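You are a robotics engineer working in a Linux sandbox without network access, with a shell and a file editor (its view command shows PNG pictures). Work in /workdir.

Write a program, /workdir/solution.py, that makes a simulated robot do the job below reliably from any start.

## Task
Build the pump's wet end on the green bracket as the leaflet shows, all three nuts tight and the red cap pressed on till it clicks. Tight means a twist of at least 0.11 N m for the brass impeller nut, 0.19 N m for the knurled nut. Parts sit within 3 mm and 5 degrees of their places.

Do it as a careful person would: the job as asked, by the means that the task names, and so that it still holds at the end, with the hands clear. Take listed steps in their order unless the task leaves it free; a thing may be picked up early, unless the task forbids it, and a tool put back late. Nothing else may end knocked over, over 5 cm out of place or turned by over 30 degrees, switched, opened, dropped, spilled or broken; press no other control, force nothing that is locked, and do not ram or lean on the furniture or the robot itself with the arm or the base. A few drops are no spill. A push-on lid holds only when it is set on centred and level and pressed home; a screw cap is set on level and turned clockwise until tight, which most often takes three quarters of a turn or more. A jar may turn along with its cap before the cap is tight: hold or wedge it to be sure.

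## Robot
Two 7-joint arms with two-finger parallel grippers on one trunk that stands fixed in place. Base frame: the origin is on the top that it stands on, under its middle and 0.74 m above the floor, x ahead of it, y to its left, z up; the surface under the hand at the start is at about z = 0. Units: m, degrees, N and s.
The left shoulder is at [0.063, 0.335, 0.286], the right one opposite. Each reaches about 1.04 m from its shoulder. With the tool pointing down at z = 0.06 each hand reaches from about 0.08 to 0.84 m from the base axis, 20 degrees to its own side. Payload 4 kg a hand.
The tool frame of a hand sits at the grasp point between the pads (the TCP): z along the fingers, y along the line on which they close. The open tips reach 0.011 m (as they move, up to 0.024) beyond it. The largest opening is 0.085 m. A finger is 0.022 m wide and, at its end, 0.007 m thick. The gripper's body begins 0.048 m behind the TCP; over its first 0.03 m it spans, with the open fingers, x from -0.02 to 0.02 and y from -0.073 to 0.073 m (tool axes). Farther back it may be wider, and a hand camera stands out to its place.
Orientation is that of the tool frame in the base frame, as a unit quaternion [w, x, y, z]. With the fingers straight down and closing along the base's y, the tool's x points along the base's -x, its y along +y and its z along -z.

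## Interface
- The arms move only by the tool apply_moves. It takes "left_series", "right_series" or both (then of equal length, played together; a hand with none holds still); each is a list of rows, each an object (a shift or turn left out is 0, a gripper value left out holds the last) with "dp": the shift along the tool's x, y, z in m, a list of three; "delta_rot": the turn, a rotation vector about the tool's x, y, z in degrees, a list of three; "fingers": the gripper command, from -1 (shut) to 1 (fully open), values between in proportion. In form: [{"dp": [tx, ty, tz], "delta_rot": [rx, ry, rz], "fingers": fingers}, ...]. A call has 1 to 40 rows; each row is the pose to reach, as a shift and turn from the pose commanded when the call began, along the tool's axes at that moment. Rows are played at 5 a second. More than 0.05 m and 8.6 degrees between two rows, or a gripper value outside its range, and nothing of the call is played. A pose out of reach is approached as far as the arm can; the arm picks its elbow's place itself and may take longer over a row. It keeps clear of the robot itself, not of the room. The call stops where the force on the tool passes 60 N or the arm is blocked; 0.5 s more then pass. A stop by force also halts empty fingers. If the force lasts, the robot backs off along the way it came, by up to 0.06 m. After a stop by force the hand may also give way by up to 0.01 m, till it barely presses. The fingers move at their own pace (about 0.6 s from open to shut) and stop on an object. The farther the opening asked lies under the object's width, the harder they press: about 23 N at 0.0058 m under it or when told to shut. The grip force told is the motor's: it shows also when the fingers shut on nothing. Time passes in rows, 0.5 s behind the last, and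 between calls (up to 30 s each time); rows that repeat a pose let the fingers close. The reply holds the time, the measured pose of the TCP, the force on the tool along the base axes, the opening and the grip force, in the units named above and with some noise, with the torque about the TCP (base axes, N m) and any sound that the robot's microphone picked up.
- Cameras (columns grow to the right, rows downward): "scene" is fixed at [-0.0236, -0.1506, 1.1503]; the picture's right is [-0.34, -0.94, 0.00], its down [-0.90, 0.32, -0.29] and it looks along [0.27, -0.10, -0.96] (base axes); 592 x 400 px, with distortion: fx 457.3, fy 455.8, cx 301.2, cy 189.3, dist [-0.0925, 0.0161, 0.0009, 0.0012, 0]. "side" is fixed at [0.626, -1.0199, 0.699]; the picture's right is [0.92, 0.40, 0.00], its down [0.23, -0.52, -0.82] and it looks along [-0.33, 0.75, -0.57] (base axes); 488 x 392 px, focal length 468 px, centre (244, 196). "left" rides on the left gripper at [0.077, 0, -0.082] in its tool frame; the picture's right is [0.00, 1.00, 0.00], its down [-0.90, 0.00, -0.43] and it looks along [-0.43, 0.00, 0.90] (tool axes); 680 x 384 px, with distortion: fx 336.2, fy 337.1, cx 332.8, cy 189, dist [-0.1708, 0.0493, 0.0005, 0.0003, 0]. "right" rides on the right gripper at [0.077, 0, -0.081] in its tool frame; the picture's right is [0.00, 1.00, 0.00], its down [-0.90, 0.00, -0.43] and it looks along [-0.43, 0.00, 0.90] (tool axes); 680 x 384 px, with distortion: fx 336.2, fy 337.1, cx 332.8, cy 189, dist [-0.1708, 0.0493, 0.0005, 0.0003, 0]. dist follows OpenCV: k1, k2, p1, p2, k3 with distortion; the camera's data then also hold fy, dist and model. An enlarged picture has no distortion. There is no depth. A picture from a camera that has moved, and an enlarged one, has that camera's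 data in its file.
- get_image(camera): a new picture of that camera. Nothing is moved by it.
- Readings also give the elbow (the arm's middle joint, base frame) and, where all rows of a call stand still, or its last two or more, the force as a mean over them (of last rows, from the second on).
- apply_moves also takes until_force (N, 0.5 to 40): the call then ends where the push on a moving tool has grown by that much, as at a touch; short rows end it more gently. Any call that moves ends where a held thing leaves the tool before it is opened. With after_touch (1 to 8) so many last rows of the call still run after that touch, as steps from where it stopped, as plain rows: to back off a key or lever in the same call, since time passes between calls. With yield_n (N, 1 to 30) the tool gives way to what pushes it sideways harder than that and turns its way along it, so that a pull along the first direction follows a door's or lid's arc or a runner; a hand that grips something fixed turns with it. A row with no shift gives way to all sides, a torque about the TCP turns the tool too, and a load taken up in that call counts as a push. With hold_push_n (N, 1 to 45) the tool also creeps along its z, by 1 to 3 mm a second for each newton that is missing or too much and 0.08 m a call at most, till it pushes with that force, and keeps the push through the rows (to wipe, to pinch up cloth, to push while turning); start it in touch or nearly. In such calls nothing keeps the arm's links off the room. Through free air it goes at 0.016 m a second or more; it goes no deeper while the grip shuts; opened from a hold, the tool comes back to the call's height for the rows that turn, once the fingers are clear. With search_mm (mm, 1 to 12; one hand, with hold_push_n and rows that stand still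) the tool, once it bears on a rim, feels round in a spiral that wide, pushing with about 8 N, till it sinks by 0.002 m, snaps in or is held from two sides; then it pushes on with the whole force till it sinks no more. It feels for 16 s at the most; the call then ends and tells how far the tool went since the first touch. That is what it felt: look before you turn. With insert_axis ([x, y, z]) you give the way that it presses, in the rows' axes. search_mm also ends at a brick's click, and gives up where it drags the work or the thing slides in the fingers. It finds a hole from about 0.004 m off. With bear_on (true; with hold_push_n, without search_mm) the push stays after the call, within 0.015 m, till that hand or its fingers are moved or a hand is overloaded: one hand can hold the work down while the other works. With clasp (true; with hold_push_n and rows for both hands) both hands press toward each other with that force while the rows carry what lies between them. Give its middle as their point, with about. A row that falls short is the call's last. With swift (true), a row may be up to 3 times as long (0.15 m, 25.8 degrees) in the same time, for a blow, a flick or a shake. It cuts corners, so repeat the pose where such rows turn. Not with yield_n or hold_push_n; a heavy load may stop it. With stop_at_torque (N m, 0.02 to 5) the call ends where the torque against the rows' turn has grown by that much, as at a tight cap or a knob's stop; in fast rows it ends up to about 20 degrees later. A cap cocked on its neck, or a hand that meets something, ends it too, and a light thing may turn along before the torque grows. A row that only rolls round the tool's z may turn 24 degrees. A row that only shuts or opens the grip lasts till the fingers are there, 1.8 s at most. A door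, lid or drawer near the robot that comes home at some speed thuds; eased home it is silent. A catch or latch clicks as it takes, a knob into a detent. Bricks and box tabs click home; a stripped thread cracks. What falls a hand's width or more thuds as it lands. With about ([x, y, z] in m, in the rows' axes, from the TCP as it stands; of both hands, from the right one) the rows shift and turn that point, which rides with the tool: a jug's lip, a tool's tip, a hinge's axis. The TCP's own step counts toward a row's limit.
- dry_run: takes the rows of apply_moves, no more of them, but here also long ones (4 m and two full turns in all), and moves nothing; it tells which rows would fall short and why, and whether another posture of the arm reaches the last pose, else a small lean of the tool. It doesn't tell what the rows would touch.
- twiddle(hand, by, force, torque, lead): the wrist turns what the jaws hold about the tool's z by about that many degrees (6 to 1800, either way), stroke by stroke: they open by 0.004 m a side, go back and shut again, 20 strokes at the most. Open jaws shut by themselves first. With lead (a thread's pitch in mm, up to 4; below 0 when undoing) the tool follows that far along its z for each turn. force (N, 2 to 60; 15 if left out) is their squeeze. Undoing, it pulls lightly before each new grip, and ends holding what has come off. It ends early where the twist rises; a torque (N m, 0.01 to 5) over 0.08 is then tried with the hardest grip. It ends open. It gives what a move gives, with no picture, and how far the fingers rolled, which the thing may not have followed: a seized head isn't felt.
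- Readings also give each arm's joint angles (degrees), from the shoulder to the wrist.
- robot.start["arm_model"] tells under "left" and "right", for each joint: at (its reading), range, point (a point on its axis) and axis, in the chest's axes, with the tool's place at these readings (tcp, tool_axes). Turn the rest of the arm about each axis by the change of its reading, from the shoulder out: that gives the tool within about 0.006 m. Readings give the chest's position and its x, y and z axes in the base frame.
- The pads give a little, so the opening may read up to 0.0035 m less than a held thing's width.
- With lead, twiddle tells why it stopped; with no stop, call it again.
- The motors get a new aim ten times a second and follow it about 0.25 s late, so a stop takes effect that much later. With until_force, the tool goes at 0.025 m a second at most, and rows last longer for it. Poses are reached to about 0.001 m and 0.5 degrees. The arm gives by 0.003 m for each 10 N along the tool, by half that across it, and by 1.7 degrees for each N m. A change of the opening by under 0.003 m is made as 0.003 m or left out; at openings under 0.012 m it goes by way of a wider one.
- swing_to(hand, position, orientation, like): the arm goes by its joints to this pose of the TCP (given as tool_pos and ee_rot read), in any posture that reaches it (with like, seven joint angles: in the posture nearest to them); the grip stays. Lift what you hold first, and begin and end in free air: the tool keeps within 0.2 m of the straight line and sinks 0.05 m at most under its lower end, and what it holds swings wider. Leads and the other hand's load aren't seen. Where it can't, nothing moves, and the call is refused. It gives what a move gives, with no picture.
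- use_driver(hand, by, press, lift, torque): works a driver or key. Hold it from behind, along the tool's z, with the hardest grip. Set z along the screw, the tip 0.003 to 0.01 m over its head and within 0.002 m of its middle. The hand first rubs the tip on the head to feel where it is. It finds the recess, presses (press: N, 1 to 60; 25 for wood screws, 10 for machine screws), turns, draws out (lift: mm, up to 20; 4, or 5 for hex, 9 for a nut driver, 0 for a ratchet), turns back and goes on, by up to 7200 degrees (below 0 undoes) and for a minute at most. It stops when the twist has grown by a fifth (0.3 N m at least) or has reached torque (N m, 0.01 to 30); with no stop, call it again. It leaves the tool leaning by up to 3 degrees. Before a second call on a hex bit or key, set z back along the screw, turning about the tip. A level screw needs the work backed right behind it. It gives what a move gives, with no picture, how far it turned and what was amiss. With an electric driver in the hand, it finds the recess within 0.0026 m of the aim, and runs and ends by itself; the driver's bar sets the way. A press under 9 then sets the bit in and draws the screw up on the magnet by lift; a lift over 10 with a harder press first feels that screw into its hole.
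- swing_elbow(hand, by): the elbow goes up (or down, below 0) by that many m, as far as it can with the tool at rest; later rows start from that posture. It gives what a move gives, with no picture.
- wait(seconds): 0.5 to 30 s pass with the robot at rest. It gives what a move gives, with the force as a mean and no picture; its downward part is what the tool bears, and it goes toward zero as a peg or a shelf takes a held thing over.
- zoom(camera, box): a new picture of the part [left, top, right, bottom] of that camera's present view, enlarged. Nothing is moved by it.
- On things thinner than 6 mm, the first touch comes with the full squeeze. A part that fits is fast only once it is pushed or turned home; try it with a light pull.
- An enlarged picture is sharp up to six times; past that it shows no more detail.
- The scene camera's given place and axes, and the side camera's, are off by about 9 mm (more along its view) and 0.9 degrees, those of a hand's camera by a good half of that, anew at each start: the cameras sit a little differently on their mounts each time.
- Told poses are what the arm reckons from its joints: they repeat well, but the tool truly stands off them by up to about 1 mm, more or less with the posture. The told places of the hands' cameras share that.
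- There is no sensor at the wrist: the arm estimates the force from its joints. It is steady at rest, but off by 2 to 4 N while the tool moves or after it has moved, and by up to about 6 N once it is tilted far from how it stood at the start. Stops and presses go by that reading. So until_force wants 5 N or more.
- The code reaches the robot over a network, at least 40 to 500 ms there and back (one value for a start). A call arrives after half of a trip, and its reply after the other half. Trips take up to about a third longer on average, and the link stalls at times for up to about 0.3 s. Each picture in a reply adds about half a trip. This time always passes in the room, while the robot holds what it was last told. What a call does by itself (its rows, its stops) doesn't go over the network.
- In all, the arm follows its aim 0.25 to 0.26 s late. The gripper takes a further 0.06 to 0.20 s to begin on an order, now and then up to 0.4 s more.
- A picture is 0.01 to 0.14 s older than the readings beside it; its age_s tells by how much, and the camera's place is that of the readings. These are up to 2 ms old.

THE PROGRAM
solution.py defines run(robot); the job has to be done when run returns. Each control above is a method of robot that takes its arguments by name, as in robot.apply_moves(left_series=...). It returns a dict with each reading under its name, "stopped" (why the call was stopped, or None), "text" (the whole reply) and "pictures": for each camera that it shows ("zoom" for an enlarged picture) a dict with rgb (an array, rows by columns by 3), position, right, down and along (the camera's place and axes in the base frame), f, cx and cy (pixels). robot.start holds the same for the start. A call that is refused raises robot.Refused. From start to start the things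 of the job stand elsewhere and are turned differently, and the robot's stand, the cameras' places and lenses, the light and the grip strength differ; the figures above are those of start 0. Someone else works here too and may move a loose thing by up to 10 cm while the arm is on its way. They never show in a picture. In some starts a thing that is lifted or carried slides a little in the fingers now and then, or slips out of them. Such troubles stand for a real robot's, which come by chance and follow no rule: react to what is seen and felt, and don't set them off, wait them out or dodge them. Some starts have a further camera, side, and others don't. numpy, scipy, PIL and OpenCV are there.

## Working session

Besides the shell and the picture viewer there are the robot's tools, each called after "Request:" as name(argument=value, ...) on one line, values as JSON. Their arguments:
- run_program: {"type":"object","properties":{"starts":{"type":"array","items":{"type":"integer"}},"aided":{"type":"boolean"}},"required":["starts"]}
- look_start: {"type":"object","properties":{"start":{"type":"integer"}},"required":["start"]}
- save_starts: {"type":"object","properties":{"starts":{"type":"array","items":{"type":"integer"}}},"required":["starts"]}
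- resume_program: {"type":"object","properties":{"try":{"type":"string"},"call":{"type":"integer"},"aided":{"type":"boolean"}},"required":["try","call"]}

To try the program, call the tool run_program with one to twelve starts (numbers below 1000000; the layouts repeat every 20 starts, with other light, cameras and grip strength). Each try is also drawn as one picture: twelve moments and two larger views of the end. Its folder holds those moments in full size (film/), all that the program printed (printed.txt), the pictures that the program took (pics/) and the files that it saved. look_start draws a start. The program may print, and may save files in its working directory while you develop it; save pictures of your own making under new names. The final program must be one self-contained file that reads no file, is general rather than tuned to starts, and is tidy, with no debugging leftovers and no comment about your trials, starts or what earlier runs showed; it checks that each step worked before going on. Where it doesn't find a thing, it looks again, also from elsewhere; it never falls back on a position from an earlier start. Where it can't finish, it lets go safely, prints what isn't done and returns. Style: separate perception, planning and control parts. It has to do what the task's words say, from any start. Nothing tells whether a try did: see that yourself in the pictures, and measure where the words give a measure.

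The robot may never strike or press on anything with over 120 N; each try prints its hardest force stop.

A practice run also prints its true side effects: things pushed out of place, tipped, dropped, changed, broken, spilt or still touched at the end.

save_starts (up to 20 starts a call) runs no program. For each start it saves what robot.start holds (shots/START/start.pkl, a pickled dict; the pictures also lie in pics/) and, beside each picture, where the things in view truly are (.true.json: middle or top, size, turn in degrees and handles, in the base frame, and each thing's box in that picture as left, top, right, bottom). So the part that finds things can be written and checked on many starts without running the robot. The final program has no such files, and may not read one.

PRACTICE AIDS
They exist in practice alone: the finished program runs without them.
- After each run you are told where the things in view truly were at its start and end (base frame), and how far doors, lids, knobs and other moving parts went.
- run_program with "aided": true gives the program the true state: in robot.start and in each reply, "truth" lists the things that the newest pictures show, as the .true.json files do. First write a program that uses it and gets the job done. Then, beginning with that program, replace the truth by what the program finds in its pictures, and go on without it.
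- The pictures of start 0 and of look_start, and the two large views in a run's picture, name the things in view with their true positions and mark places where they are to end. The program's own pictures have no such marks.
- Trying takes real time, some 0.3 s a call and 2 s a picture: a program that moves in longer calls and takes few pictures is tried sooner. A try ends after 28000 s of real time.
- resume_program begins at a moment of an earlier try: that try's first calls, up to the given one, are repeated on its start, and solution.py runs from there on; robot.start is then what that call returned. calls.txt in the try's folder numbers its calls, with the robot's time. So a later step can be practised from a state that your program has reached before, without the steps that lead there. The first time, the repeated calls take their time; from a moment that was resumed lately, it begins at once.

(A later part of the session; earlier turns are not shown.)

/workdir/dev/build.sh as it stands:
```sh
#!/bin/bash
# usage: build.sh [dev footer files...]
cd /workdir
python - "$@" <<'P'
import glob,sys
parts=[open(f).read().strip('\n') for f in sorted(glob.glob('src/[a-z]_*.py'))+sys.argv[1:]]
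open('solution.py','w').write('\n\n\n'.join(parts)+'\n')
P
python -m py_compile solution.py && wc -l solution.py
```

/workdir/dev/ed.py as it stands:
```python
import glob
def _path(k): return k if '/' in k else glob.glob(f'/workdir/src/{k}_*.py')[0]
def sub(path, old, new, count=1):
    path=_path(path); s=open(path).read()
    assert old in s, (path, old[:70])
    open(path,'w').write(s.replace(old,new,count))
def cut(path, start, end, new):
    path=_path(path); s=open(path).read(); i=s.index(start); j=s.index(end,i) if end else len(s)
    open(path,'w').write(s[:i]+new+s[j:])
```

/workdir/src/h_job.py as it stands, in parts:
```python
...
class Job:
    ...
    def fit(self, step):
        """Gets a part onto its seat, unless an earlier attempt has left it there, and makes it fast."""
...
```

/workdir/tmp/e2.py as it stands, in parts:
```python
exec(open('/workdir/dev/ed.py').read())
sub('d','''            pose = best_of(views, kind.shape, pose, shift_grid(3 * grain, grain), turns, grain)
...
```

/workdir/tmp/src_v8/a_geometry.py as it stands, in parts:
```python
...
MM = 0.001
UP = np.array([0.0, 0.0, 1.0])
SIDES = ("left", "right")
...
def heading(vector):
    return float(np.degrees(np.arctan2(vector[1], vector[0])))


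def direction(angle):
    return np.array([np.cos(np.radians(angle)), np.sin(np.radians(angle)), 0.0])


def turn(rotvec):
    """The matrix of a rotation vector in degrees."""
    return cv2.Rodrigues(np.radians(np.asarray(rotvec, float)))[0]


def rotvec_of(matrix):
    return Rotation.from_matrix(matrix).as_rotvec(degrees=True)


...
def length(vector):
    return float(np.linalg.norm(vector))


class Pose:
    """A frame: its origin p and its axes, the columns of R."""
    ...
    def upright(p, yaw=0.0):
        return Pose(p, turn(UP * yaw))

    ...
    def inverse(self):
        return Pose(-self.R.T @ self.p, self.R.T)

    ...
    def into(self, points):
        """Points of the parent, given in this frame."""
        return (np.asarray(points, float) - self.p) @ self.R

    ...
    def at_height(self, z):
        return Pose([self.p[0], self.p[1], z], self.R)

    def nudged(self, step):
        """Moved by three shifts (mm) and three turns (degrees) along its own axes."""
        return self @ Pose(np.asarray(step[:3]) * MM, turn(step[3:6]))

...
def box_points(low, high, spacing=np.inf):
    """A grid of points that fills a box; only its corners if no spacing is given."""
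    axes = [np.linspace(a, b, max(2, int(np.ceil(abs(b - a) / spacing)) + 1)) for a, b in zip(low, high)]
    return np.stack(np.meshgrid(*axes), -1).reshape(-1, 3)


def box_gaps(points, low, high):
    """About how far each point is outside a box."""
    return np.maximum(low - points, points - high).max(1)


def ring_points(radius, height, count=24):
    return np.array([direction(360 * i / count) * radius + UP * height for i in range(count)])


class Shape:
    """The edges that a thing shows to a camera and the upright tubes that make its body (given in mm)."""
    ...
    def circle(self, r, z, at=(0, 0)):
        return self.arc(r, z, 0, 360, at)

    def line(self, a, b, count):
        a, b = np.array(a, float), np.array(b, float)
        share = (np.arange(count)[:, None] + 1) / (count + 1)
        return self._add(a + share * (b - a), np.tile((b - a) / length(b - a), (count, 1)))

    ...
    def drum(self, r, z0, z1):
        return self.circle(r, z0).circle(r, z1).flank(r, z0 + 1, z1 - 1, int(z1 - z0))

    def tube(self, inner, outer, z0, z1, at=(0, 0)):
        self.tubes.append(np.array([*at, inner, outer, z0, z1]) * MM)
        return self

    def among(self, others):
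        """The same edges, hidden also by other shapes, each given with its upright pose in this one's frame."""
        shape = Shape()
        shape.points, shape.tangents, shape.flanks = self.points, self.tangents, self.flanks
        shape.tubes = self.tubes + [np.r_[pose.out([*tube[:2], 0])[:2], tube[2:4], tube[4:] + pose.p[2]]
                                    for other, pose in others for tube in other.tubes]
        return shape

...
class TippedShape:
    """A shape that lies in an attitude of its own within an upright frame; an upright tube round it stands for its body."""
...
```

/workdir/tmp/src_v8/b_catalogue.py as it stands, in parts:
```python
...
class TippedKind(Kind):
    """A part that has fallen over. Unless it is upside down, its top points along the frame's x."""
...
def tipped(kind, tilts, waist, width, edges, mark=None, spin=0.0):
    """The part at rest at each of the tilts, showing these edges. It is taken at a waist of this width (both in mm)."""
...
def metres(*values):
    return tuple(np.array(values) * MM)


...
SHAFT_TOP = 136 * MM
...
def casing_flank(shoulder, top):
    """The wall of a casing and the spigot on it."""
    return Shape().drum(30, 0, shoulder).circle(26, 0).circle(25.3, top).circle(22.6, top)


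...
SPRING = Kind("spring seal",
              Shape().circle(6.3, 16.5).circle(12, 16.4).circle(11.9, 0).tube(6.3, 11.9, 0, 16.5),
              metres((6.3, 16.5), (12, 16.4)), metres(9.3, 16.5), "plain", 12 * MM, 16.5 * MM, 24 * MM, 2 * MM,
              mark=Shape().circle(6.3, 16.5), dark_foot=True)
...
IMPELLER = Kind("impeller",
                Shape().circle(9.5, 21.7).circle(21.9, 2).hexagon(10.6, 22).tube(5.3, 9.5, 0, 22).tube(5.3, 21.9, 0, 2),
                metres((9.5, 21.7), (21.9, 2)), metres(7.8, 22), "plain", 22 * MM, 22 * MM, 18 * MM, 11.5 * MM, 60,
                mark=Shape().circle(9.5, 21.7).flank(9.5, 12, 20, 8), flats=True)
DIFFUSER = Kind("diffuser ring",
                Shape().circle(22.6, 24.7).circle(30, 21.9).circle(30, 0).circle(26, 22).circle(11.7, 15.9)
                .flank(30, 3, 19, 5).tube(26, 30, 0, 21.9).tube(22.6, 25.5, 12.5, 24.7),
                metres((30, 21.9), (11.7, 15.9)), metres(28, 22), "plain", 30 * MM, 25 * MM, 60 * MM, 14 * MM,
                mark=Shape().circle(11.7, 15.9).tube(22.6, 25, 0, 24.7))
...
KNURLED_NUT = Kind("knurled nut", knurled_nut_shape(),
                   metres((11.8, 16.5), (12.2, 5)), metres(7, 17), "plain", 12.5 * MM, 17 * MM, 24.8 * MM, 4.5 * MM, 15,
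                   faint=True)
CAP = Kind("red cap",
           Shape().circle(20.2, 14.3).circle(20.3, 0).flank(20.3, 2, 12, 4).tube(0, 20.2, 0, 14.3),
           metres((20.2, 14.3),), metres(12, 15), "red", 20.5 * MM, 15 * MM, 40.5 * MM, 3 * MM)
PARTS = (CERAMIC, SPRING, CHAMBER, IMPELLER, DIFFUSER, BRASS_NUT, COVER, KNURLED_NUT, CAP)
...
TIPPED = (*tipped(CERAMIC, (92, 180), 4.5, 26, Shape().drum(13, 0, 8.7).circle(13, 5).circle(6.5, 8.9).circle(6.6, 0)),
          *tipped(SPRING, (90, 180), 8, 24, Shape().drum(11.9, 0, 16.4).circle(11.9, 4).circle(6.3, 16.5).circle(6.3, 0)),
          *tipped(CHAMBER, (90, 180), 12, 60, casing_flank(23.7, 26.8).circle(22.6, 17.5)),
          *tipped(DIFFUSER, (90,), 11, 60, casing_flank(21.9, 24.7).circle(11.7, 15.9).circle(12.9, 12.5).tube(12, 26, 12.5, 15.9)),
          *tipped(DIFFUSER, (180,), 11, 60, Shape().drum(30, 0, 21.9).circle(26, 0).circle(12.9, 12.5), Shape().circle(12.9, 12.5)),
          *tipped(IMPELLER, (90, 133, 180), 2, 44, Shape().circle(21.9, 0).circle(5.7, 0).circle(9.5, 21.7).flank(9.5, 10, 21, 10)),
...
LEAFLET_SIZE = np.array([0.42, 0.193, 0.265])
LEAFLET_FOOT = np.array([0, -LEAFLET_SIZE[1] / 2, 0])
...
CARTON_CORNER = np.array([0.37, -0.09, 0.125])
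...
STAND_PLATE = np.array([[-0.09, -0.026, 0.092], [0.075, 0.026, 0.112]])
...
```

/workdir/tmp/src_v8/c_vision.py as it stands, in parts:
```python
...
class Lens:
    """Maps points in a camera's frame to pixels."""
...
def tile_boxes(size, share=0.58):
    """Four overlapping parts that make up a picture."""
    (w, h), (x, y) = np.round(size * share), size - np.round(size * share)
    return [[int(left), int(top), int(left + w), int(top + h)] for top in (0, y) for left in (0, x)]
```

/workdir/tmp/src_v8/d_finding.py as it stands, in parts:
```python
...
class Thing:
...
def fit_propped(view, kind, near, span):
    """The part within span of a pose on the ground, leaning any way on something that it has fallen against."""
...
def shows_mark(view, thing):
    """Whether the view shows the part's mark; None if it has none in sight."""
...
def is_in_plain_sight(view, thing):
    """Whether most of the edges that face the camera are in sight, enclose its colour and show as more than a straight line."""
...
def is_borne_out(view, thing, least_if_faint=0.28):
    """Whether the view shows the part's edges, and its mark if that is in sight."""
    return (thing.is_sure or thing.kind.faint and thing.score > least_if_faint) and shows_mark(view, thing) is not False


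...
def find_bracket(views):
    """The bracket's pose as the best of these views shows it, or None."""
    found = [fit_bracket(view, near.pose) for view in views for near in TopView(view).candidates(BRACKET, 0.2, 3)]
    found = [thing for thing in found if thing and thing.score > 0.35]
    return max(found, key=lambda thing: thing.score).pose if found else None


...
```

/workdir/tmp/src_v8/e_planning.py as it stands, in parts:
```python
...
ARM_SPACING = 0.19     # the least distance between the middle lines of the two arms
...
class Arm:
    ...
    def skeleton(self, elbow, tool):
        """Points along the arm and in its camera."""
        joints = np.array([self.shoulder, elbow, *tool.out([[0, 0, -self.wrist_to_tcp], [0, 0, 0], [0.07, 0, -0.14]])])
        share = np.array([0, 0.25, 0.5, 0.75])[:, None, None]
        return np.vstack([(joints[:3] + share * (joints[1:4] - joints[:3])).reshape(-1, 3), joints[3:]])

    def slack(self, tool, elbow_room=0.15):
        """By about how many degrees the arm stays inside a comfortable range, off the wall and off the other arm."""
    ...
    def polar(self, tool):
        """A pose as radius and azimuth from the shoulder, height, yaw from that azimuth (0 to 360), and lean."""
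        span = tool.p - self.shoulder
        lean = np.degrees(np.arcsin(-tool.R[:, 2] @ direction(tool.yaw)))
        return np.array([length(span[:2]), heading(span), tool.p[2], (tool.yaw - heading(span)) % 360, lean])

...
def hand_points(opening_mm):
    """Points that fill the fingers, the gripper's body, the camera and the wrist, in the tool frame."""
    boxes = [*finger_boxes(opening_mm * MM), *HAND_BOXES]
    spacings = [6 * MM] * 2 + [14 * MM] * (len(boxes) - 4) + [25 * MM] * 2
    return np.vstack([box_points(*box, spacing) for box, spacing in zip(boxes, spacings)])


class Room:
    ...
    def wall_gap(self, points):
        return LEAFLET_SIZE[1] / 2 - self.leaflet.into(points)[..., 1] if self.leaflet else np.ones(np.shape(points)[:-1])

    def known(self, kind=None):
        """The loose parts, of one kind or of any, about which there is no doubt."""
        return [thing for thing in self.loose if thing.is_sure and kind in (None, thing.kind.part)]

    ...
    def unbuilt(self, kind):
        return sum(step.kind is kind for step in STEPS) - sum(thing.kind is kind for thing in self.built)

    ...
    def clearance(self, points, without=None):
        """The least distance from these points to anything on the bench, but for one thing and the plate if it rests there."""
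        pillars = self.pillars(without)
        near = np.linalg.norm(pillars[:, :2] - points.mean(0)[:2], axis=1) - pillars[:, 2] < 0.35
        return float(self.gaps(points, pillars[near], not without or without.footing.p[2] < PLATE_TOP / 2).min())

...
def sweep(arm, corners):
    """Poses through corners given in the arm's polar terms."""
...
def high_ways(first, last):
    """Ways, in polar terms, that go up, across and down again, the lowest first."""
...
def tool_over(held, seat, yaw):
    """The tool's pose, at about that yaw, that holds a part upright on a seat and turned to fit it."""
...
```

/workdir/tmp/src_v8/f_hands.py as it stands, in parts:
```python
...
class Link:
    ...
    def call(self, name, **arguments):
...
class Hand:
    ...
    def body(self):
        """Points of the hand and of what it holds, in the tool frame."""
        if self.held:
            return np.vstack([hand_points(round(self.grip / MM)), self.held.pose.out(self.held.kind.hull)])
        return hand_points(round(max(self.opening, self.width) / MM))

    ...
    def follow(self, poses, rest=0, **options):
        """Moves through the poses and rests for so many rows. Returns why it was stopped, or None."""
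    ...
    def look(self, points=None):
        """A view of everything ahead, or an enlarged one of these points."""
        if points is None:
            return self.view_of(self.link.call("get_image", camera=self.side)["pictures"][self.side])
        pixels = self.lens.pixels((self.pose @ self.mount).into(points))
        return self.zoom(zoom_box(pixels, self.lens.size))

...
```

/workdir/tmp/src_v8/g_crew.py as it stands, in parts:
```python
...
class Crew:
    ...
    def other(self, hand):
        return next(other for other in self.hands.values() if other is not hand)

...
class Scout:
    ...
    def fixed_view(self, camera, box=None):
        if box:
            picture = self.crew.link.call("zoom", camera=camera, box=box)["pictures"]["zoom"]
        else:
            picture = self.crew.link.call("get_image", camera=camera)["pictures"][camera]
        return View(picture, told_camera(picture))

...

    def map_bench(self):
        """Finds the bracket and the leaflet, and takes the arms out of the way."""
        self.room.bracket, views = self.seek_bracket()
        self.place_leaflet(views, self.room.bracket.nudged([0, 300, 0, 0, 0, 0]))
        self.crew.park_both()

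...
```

View /workdir/runs/053_start207/film.png

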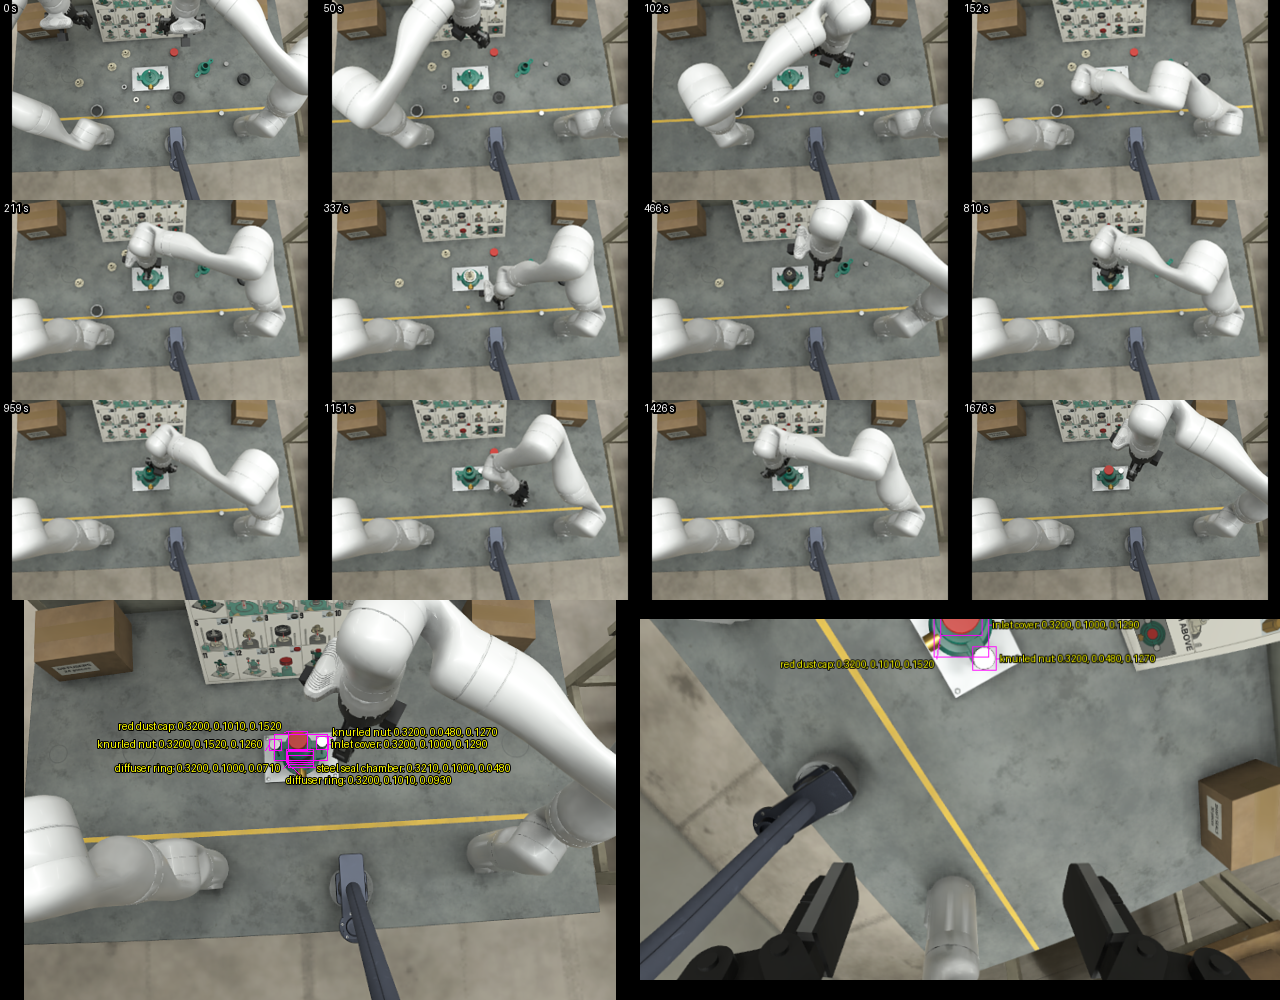

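```bash
cd /workdir && cp -r src tmp/src_v9 && awk 'length>120 {print FILENAME":"FNR":"$0}' src/*.py | sed 's/src\///; s/_[a-z]*.py//'
```

```text
a:184:            near, at_first, at_last = (np.linalg.norm(start + flat * t[:, None], axis=1) for t in (closest, first, last))
a:203:    """A shape that lies in an attitude of its own within an upright frame; an upright tube round it stands for its body."""
b:45:        return [np.vstack([ring_points(outer, z, 12) for z in ends]) + [x, y, 0] for x, y, _, outer, *ends in self.shape.tubes]
b:66:        shape, its_mark = (part and TippedShape(part.among([(kind.shape, Pose())]), attitude, radius, height) for part in (edges, mark))
b:69:        yield TippedKind(kind.name, shape, (), (), kind.colour, radius, height, width * MM, max(1.5 * MM, raised - 9 * MM),
b:188:          *tipped(SPRING, (90, 180), 8, 24, Shape().drum(11.9, 0, 16.4).circle(11.9, 4).circle(6.3, 16.5).circle(6.3, 0)),
b:190:          *tipped(DIFFUSER, (90,), 11, 60, casing_flank(21.9, 24.7).circle(11.7, 15.9).circle(12.9, 12.5).tube(12, 26, 12.5, 15.9)),
b:191:          *tipped(DIFFUSER, (180,), 11, 60, Shape().drum(30, 0, 21.9).circle(26, 0).circle(12.9, 12.5), Shape().circle(12.9, 12.5)),
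b:192:          *tipped(IMPELLER, (90, 133, 180), 2, 44, Shape().circle(21.9, 0).circle(5.7, 0).circle(9.5, 21.7).flank(9.5, 10, 21, 10)),
b:196:          *tipped(KNURLED_NUT, (180,), 10.5, 24.8, Shape().circle(12, 5).circle(7.8, 0).circle(3.3, 0), Shape().circle(7.8, 0).circle(3.3, 0)),
b:234:# The wall with its sign rises right behind the leaflet, and cartons may line the wall on both sides, from this corner on.
b:240:# The robot's own foot, its flange and its slanting post, as upright cylinders (x, y, radius and top), and the plate over the foot.
b:241:ROBOT_STAND = ((0, 0, 0.048, 0.11), (-0.09, 0, 0.04, 0.11), *((0.02 - 0.27 * top, 0, 0.028, top) for top in (0.18, 0.28, 0.38, 0.48, 0.6)))
b:255:    return float(np.interp(opening, metres(0, 12, 26, 42, 60, 72, 85), metres(24.2, 24.2, 23.7, 22.2, 18.9, 15.7, 11.2)))
c:21:            x, y = (x * gain + 2 * p1 * x * y + p2 * (r2 + 2 * x * x), y * gain + p1 * (r2 + 2 * y * y) + 2 * p2 * x * y)
d:82:        rows, columns = np.nonzero((scores > least) & (scores >= cv2.dilate(scores, np.ones((int(apart) * 2 + 1,) * 2, np.uint8))))
d:101:        crowd, drift = (cv2.GaussianBlur(image, (0, 0), 0.8 * size) for image in (np.linalg.norm(field, axis=-1), field))
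d:106:    """The part, standing within span of a pose, as the pictures show it. If it lies on its side, it points about as the pose does."""
d:140:    """Whether a seal in this pose is darker round its foot than round its top or, seen end on, darker than the bench."""
d:143:        flank = np.array([direction(heading(eye) + by) * kind.radius + UP * z for by in range(-60, 61, 6) for z in metres(1, 2, 3)])
d:162:    """Whether most of the edges that face the camera are in sight, enclose its colour and show as more than a straight line."""
d:178:    """Which of the possible kinds stands where the guesses say, be it one that they name or one that looks like it; or None."""
d:188:        leaning = [fit_propped(view, kind, places[kind.part], span) for kind in kinds if kind.part in may_lean and not kind.lies]
d:193:        return fit.score + fit.kind.mark_worth * bool(shows_mark(view, fit)) + 0.07 * lies_as_before - 0.15 * fit.is_propped
d:194:    return max((fit for fit in fits if is_in_plain_sight(view, fit) and is_borne_out(view, fit)), key=merit, default=None)
d:208:    pose = Pose.upright(pose.p * [1, 1, 0] + (view.camera.p - pose.p) * [1, 1, 0] * pose.p[2] / -view.camera.p[2], pose.yaw)
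d:301:    """How far along the wall, to one side of the leaflet, the views show no carton, going on from where that is known."""
e:44:        """Where the elbow wanders as the robot takes the tool through these poses, with the least turning of its joints."""
e:51:                wanted = angles + np.degrees(jacobian.T @ np.linalg.solve(jacobian @ jacobian.T + 1e-4 * np.eye(6), miss))
e:90:        room = min(3 * (self.wall_gap(elbow) - elbow_room), cdist(self.skeleton(elbow, tool), self.neighbour).min() - ARM_SPACING)
e:116:        self.cartons = {sign: CARTON_CORNER[0] for sign in (1, -1)}  # how far to each side of the leaflet there are none
e:126:        return LEAFLET_SIZE[1] / 2 - self.leaflet.into(points)[..., 1] if self.leaflet else np.ones(np.shape(points)[:-1])
e:140:        return [kind for kind in PARTS + TIPPED if self.unbuilt(kind.part) and (kind in PARTS or kind.part in self.upset)]
e:143:        """Where a part rests that seems to an eye to have this pose on the bench: there, or up on the bracket's plate."""
e:165:        to_leaflet = np.max([np.abs(x) - LEAFLET_SIZE[0] / 2, LEAFLET_FOOT[1] - y, over_face, z - height], axis=0) - 5 * MM
e:168:        return np.min([to_pillars, box_gaps(points, *STAND_PLATE), to_plate, to_leaflet, to_cartons, self.wall_gap(points)], axis=0)
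e:171:        """The least distance from these points to anything on the bench, but for one thing and the plate if it rests there."""
e:250:    """A way from start to goal on which the body (points in the tool frame) keeps clear, or None. Loads are carried low."""
e:261:    routes = (sweep(arm, corners)[:-1] + [goal] for corners in chain(low, [[first, last]], high_ways(first, last), winding))
e:297:        ways = [sweep(arm, [arm.polar(home), np.array([radius, azimuth, height, 180, 0])]) for azimuth in range(-120, 121, 5)]
e:298:        ways.sort(key=lambda way: -sum(length((way[-1].p - point)[:2]) for point in (room.bracket.p, other_arm.shoulder)))
e:300:            if all(arm.slack(pose, elbow_room) > 0 and room.clearance(pose.out(hand_points(85))) > 0.06 for pose in way):
e:308:    for hand, radius, azimuth, yaw, lean in product(hands, (0.32, 0.42, 0.52, 0.6), range(-105, 106, 15), (145, 180, 215), (0, 18)):
e:389:    It is stood upright, or nearly so, if the hand can lean that far; else it is laid on its side, or at worst on its head.
e:400:    """The yaws and leans at which a part may be taken, each with its skew. A propped part is best taken along its axis."""
e:437:        for yaw in sorted(range(45, 316, 15), key=lambda yaw: abs(yaw - 180)) if free[i] > 0.025 and 0.3 < length(span) < 0.66 else ():
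e:452:    rest = min([kind] + [other for other in TIPPED if other.part is kind], key=lambda other: abs(other.attitude.tilt - pose.tilt))
e:453:    return Thing(rest, Pose.upright(pose.out(UP * rest.waist) * [1, 1, 0], pose.yaw if rest is kind else heading(pose.R[:, 2])))
f:97:        return {f"{self.side}_series": [{"dp": step.p.tolist(), "delta_rot": rotvec_of(step.R).tolist(), "fingers": fingers}
f:101:        """How many of the poses may go into one call: few if they take the elbow near the wall, none that take it too near."""
f:146:        """Feels its way down toward the goal. Returns False if it is stopped twice at the same height, above deep_enough."""
f:224:        stopped = self.link.call("twiddle", hand=self.side, by=float(by), force=15, torque=torque, lead=pitch)["stopped"]
g:98:        self.fixed_cameras = {name: Lens(picture) for name, picture in crew.link.readings["pictures"].items() if name not in SIDES}
g:117:        """Returns the bracket's pose and the views that were taken. Till it is found, the hands only draw back and turn."""
g:121:                [self.fixed_view(camera, box) for camera, lens in self.fixed_cameras.items() for box in tile_boxes(lens.size)])
g:147:            view = hand.look(near.out(box_points((-0.07 - span, -0.05 - span, 0), (0.07 + span, 0.05 + span, SHAFT_TOP))))
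g:170:        """Marks what hides the bench in a view. While a fallen part is missing, the top of the plate counts as bench."""
g:213:            is_new = all(length(thing.pose.p - place) > min(thing.kind.radius, 0.022) + 0.008 for thing in self.room.known())
g:219:        """Adds a part to the room. If that makes one too many stand upright, the nearest of them has been moved there."""
h:12:        """Returns a hand that holds a part of this kind as it is to be fitted; till then, it is set down and taken anew."""
h:24:        return self.room.known(kind) or [thing for thing in self.room.loose if thing.kind.part is kind and not thing.doubted]
h:27:        """Looks for a part round the working hand and the bracket, and failing that, takes stock of the whole bench anew."""
h:38:        self.room.loose = [other for other in self.room.loose if all(length(other.pose.p - thing.pose.p) > 0.012 for thing in things)]
h:41:        """Brings a hand over one of the things, for the best grasp that the robot can make; the working hand is preferred."""
h:44:            grasp = min(costs, key=lambda grasp: costs[grasp] + 12 * (self.crew.hands[grasp.side] is not self.crew.active))
h:189:        deep_enough = tool_over(hand.held, seat.at_height(step.entry - MM), yaw).p[2] if step.kind is CAP else goal.p[2] + 3.5 * MM
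h:220:        hand.follow([axis.nudged([0, 0, 0, 0, 0, -by]) @ axis.inverse() @ hand.aim for by in range(8, 161, 8)], hold_push_n=5)
h:253:        others = [thing for thing in self.room.built if length(thing.pose.p - seat.p) > MM or thing.kind is not step.kind]
h:261:        The casing is shifted toward the rim's high side or, if it lies too deep to be taken, the impeller the other way.
h:377:                hand.follow([hand.aim, *takewhile(lambda pose: box_gaps(pose.out(hand.body), *STAND_PLATE).min() > 0, way)])
h:414:        """Whether the part is found on its seat or ready to be driven there. One that has stuck counts as loose again."""
```

```bash
cd /workdir && cat > tmp/fmt.py <<'E'
import glob
N = {}
def r(key, new): N[key] = new.strip('\n')
r('a:184', '''
            near, at_first, at_last = (np.linalg.norm(start + flat * share[:, None], axis=1)
                                       for share in (closest, first, last))''')
r('a:203', '''
    """A shape that lies in an attitude of its own in an upright frame; an upright tube stands for its body."""''')
r('b:45', '''
        return [np.vstack([ring_points(outer, z, 12) for z in ends]) + [x, y, 0]
                for x, y, _, outer, *ends in self.shape.tubes]''')
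r('b:66', '''
        shape, its_mark = (part and TippedShape(part.among([(kind.shape, Pose())]), attitude, radius, height)
                           for part in (edges, mark))''')
r('b:69', '''
        grip_level = max(1.5 * MM, raised - 9 * MM)
        yield TippedKind(kind.name, shape, (), (), kind.colour, radius, height, width * MM, grip_level,''')
r('b:188', '''
          *tipped(SPRING, (90, 180), 8, 24,
                  Shape().drum(11.9, 0, 16.4).circle(11.9, 4).circle(6.3, 16.5).circle(6.3, 0)),''')
r('b:190', '''
          *tipped(DIFFUSER, (90,), 11, 60,
                  casing_flank(21.9, 24.7).circle(11.7, 15.9).circle(12.9, 12.5).tube(12, 26, 12.5, 15.9)),''')
r('b:191', '''
          *tipped(DIFFUSER, (180,), 11, 60,
                  Shape().drum(30, 0, 21.9).circle(26, 0).circle(12.9, 12.5), Shape().circle(12.9, 12.5)),''')
r('b:192', '''
          *tipped(IMPELLER, (90, 133, 180), 2, 44,
                  Shape().circle(21.9, 0).circle(5.7, 0).circle(9.5, 21.7).flank(9.5, 10, 21, 10)),''')
r('b:196', '''
          *tipped(KNURLED_NUT, (180,), 10.5, 24.8,
                  Shape().circle(12, 5).circle(7.8, 0).circle(3.3, 0), Shape().circle(7.8, 0).circle(3.3, 0)),''')
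r('b:234', '''
# The wall rises right behind the leaflet, and cartons may line it on both sides, from this corner on.''')
r('b:240', '''
# The robot's own foot, flange and slanting post, as upright cylinders (x, y, radius, top), and the plate over the foot.''')
r('b:241', '''
ROBOT_STAND = ((0, 0, 0.048, 0.11), (-0.09, 0, 0.04, 0.11),
               *((0.02 - 0.27 * top, 0, 0.028, top) for top in (0.18, 0.28, 0.38, 0.48, 0.6)))''')
r('b:255', '''
    openings, reaches = metres(0, 12, 26, 42, 60, 72, 85), metres(24.2, 24.2, 23.7, 22.2, 18.9, 15.7, 11.2)
    return float(np.interp(opening, openings, reaches))''')
r('c:21', '''
            x, y = (x * gain + 2 * p1 * x * y + p2 * (r2 + 2 * x * x),
                    y * gain + p1 * (r2 + 2 * y * y) + 2 * p2 * x * y)''')
r('d:82', '''
        best_around = cv2.dilate(scores, np.ones((int(apart) * 2 + 1,) * 2, np.uint8))
        rows, columns = np.nonzero((scores > least) & (scores >= best_around))''')
r('d:101', '''
        crowd = cv2.GaussianBlur(np.linalg.norm(field, axis=-1), (0, 0), 0.8 * size)
        drift = cv2.GaussianBlur(field, (0, 0), 0.8 * size)''')
r('d:106', '''
    """The part within span of a pose, as the pictures show it. On its side, it points about as the pose does."""''')
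r('d:140', '''
    """Whether a seal in this pose is darker round its foot than round its top or, seen end on, than the bench."""''')
r('d:143', '''
        flank = np.array([direction(heading(eye) + by) * kind.radius + UP * z
                          for by in range(-60, 61, 6) for z in metres(1, 2, 3)])''')
r('d:162', '''
    """Whether most of the edges that face the camera are in sight, enclose its colour and are more than a line."""''')
r('d:178', '''
    """Which of the possible kinds stands where the guesses say: one that they name, one like it, or None."""''')
r('d:188', '''
        leaning = [fit_propped(view, kind, places[kind.part], span)
                   for kind in kinds if kind.part in may_lean and not kind.lies]''')
r('d:193', '''
        marked = bool(shows_mark(view, fit))
        return fit.score + fit.kind.mark_worth * marked + 0.07 * lies_as_before - 0.15 * fit.is_propped''')
r('d:194', '''
    plausible = [fit for fit in fits if is_in_plain_sight(view, fit) and is_borne_out(view, fit)]
    return max(plausible, key=merit, default=None)''')
r('d:208', '''
    on_the_bench = pose.p - (view.camera.p - pose.p) * pose.p[2] / view.camera.p[2]
    pose = Pose.upright(on_the_bench * [1, 1, 0], pose.yaw)''')
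r('d:301', '''
    """How far along the wall, to one side of the leaflet, the views show no carton, going on from what is known."""''')
r('e:44', '''
        """Where the elbow wanders as the robot takes the tool through these poses, turning its joints least."""''')
r('e:51', '''
                step = jacobian.T @ np.linalg.solve(jacobian @ jacobian.T + 1e-4 * np.eye(6), miss)
                wanted = angles + np.degrees(step)''')
r('e:90', '''
        to_neighbour = cdist(self.skeleton(elbow, tool), self.neighbour).min()
        room = min(3 * (self.wall_gap(elbow) - elbow_room), to_neighbour - ARM_SPACING)''')
r('e:116', '''
        self.cartons = dict.fromkeys((1, -1), CARTON_CORNER[0])  # how far to each side of the leaflet there are none''')
r('e:126', '''
        if not self.leaflet:
            return np.ones(np.shape(points)[:-1])
        return LEAFLET_SIZE[1] / 2 - self.leaflet.into(points)[..., 1]''')
r('e:140', '''
        return [kind for kind in PARTS + TIPPED
                if self.unbuilt(kind.part) and (kind in PARTS or kind.part in self.upset)]''')
r('e:143', '''
        """Where a part rests that an eye sees in this pose on the bench: there, or up on the bracket's plate."""''')
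r('e:165', '''
        past_its_end = np.abs(x) - LEAFLET_SIZE[0] / 2
        to_leaflet = np.max([past_its_end, LEAFLET_FOOT[1] - y, over_face, z - height], axis=0) - 5 * MM''')
r('e:168', '''
        to_stand = box_gaps(points, *STAND_PLATE)
        return np.min([to_pillars, to_stand, to_plate, to_leaflet, to_cartons, self.wall_gap(points)], axis=0)''')
r('e:171', '''
        """The least distance from these points to anything on the bench, but for one thing and what it rests on."""''')
r('e:250', '''
    """A way from start to goal on which the body (points in the tool frame) keeps clear, or None. Loads go low."""''')
r('e:261', '''
    ways = chain(low, [[first, last]], high_ways(first, last), winding)
    routes = (sweep(arm, corners)[:-1] + [goal] for corners in ways)''')
r('e:297', '''
        ways = [sweep(arm, [arm.polar(home), np.array([radius, azimuth, height, 180, 0])])
                for azimuth in range(-120, 121, 5)]''')
r('e:298', '''
        ways.sort(key=lambda way: -sum(length((way[-1].p - p)[:2]) for p in (room.bracket.p, other_arm.shoulder)))''')
r('e:300', '''
            if all(arm.slack(pose, elbow_room) > 0 and room.clearance(pose.out(hand_points(85))) > 0.06
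                   for pose in way):''')
r('e:308', '''
    radii, azimuths, yaws, leans = (0.32, 0.42, 0.52, 0.6), range(-105, 106, 15), (145, 180, 215), (0, 18)
    for hand, radius, azimuth, yaw, lean in product(hands, radii, azimuths, yaws, leans):''')
r('e:389', '''
    It is stood upright, or nearly so, if the hand can lean that far; else on its side, or at worst on its head.''')
r('e:400', '''
    """The yaws and leans at which a part may be taken, each with its skew. A propped one is taken along its axis."""''')
r('e:437', '''
        if free[i] <= 0.025 or not 0.3 < length(span) < 0.66:
            continue
        for yaw in sorted(range(45, 316, 15), key=lambda yaw: abs(yaw - 180)):''')
r('e:452', '''
    ways_to_rest = [kind] + [other for other in TIPPED if other.part is kind]
    rest = min(ways_to_rest, key=lambda other: abs(other.attitude.tilt - pose.tilt))''')
r('e:453', '''
    yaw = pose.yaw if rest is kind else heading(pose.R[:, 2])
    return Thing(rest, Pose.upright(pose.out(UP * rest.waist) * [1, 1, 0], yaw))''')
r('f:97', '''
        rows = [{"dp": step.p.tolist(), "delta_rot": rotvec_of(step.R).tolist(), "fingers": fingers} for step in steps]''')
r('f:98', '''
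        return {f"{self.side}_series": rows}''')
r('f:101', '''
        """How many of the poses may go into one call: few that take the elbow near the wall, none too near."""''')
r('f:146', '''
        """Feels its way down toward the goal. Returns False if it is stopped twice at one height over deep_enough."""''')
r('f:224', '''
        reply = self.link.call("twiddle", hand=self.side, by=float(by), force=15, torque=torque, lead=pitch)
        stopped = reply["stopped"]''')
r('g:98', '''
        pictures = crew.link.readings["pictures"]
        self.fixed_cameras = {name: Lens(picture) for name, picture in pictures.items() if name not in SIDES}''')
r('g:117', '''
        """Returns the bracket's pose and the views taken. Till it is found, the hands only draw back and turn."""''')
r('g:120', '''
            bracket = find_bracket(views[-2:]) or find_bracket(self.enlarged_views())''')
N['g:121'] = None
r('g:147', '''
            low, high = (-0.07 - span, -0.05 - span, 0), (0.07 + span, 0.05 + span, SHAFT_TOP)
            view = hand.look(near.out(box_points(low, high)))''')
r('g:170', '''
        """Marks what hides the bench in a view. While a fallen part is missing, the plate's top counts as bench."""''')
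r('g:213', '''
            is_new = all(length(thing.pose.p - place) > min(thing.kind.radius, 0.022) + 0.008
                         for thing in self.room.known())''')
r('g:219', '''
        """Adds a part to the room. If that makes one too many stand upright, the nearest has been moved there."""''')
r('h:12', '''
        """Returns a hand that holds such a part as it is to be fitted; till then, it is set down and taken anew."""''')
r('h:24', '''
        undoubted = [thing for thing in self.room.loose if thing.kind.part is kind and not thing.doubted]
        return self.room.known(kind) or undoubted''')
r('h:27', '''
        """Looks for a part round the working hand and the bracket; failing that, takes stock of the whole bench."""''')
r('h:38', '''
        self.room.loose = [other for other in self.room.loose
                           if all(length(other.pose.p - thing.pose.p) > 0.012 for thing in things)]''')
r('h:41', '''
        """Brings a hand, the working one if it can, over one of the things, for the best grasp that can be made."""''')
r('h:44', '''
            idle = {side for side, hand in self.crew.hands.items() if hand is not self.crew.active}
            grasp = min(costs, key=lambda grasp: costs[grasp] + 12 * (grasp.side in idle))''')
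r('h:189', '''
        over_the_tip = tool_over(hand.held, seat.at_height(step.entry - MM), yaw)
        deep_enough = over_the_tip.p[2] if step.kind is CAP else goal.p[2] + 3.5 * MM''')
r('h:220', '''
        half_turn = [axis.nudged([0, 0, 0, 0, 0, -by]) @ axis.inverse() @ hand.aim for by in range(8, 161, 8)]
        hand.follow(half_turn, hold_push_n=5)''')
r('h:253', '''
        others = [thing for thing in self.room.built
                  if length(thing.pose.p - seat.p) > MM or thing.kind is not step.kind]''')
r('h:261', '''
        The casing is shifted toward the rim's high side; if it lies too deep for that, the impeller the other way.''')
r('h:377', '''
                way = takewhile(lambda pose: box_gaps(pose.out(hand.body), *STAND_PLATE).min() > 0, way)
                hand.follow([hand.aim, *way])''')
r('h:414', '''
        """Whether the part is on its seat or ready to be driven there. One that has stuck counts as loose again."""''')
for f in sorted(glob.glob('src/[a-z]_*.py')):
    k = f[4]; L = open(f).read().split('\n')
    out = [N.get(f'{k}:{i}', l) for i, l in enumerate(L, 1)]
    open(f, 'w').write('\n'.join(l for l in out if l is not None))
exec(open('/workdir/dev/ed.py').read())
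sub('g', '''    def map_bench(self):''', '''    def enlarged_views(self):
        return [self.fixed_view(camera, box)
                for camera, lens in self.fixed_cameras.items() for box in tile_boxes(lens.size)]

    def map_bench(self):''')
sub('e', '''        if not self.leaflet:
            return np.ones(np.shape(points)[:-1])''', '''        if self.leaflet is None:
            return np.ones(np.shape(points)[:-1])''')
E
python tmp/fmt.py; awk 'length>120 {print FILENAME":"FNR":"$0}' src/*.py; diff -r tmp/src_v9 src | grep -c '^[<>]'; dev/build.sh; diff -r tmp/src_v9 src | grep -A6 -B1 -E "fingers\": fingers|find_bracket\(" | head -40
```

```text
194
2491 solution.py
97,98c97,98
<         return {f"{self.side}_series": [{"dp": step.p.tolist(), "delta_rot": rotvec_of(step.R).tolist(), "fingers": fingers}
<                                         for step in steps]}
---
>         rows = [{"dp": step.p.tolist(), "delta_rot": rotvec_of(step.R).tolist(), "fingers": fingers} for step in steps]
>         return {f"{self.side}_series": rows}
101c101
<         """How many of the poses may go into one call: few if they take the elbow near the wall, none that take it too near."""
---
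>         """How many of the poses may go into one call: few that take the elbow near the wall, none too near."""
146c146
--
120,121c125
<             bracket = find_bracket(views[-2:]) or find_bracket(
<                 [self.fixed_view(camera, box) for camera, lens in self.fixed_cameras.items() for box in tile_boxes(lens.size)])
---
>             bracket = find_bracket(views[-2:]) or find_bracket(self.enlarged_views())
147c151,152
<             view = hand.look(near.out(box_points((-0.07 - span, -0.05 - span, 0), (0.07 + span, 0.05 + span, SHAFT_TOP))))
---
>             low, high = (-0.07 - span, -0.05 - span, 0), (0.07 + span, 0.05 + span, SHAFT_TOP)
>             view = hand.look(near.out(box_points(low, high)))
170c175
```

```bash
cd /workdir && dev/build.sh dev/dbg.py dev/foot.py && cat > tmp/nut.sh <<'E'
for r in "$@"; do echo -n "${r:5} "; grep -a -E "seated impeller|=== step [468]" $r/trace.txt | sed -E 's/.*tilt=([0-9.]+) s=.*/\1/; s/===.*/|/' | tr '\n' ' '; awk '/=== step 8/,/=== step 9/' $r/trace.txt | grep -a -E "twidd|seated" | sed -E "s/.*twidd.*'by': ([-0-9.]+).*'torque': ([0-9.]+).*q=\[[^]]*\] (\{'stopped': '(.))?.*rolled': ([-0-9]+).*/[\4\5]/; s/.*seated.* off \[[^,]*,[^,]*, ([^]]*)\].*/\1/" | tr '\n' ' '; echo; done
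E
```

```text
2636 solution.py
```

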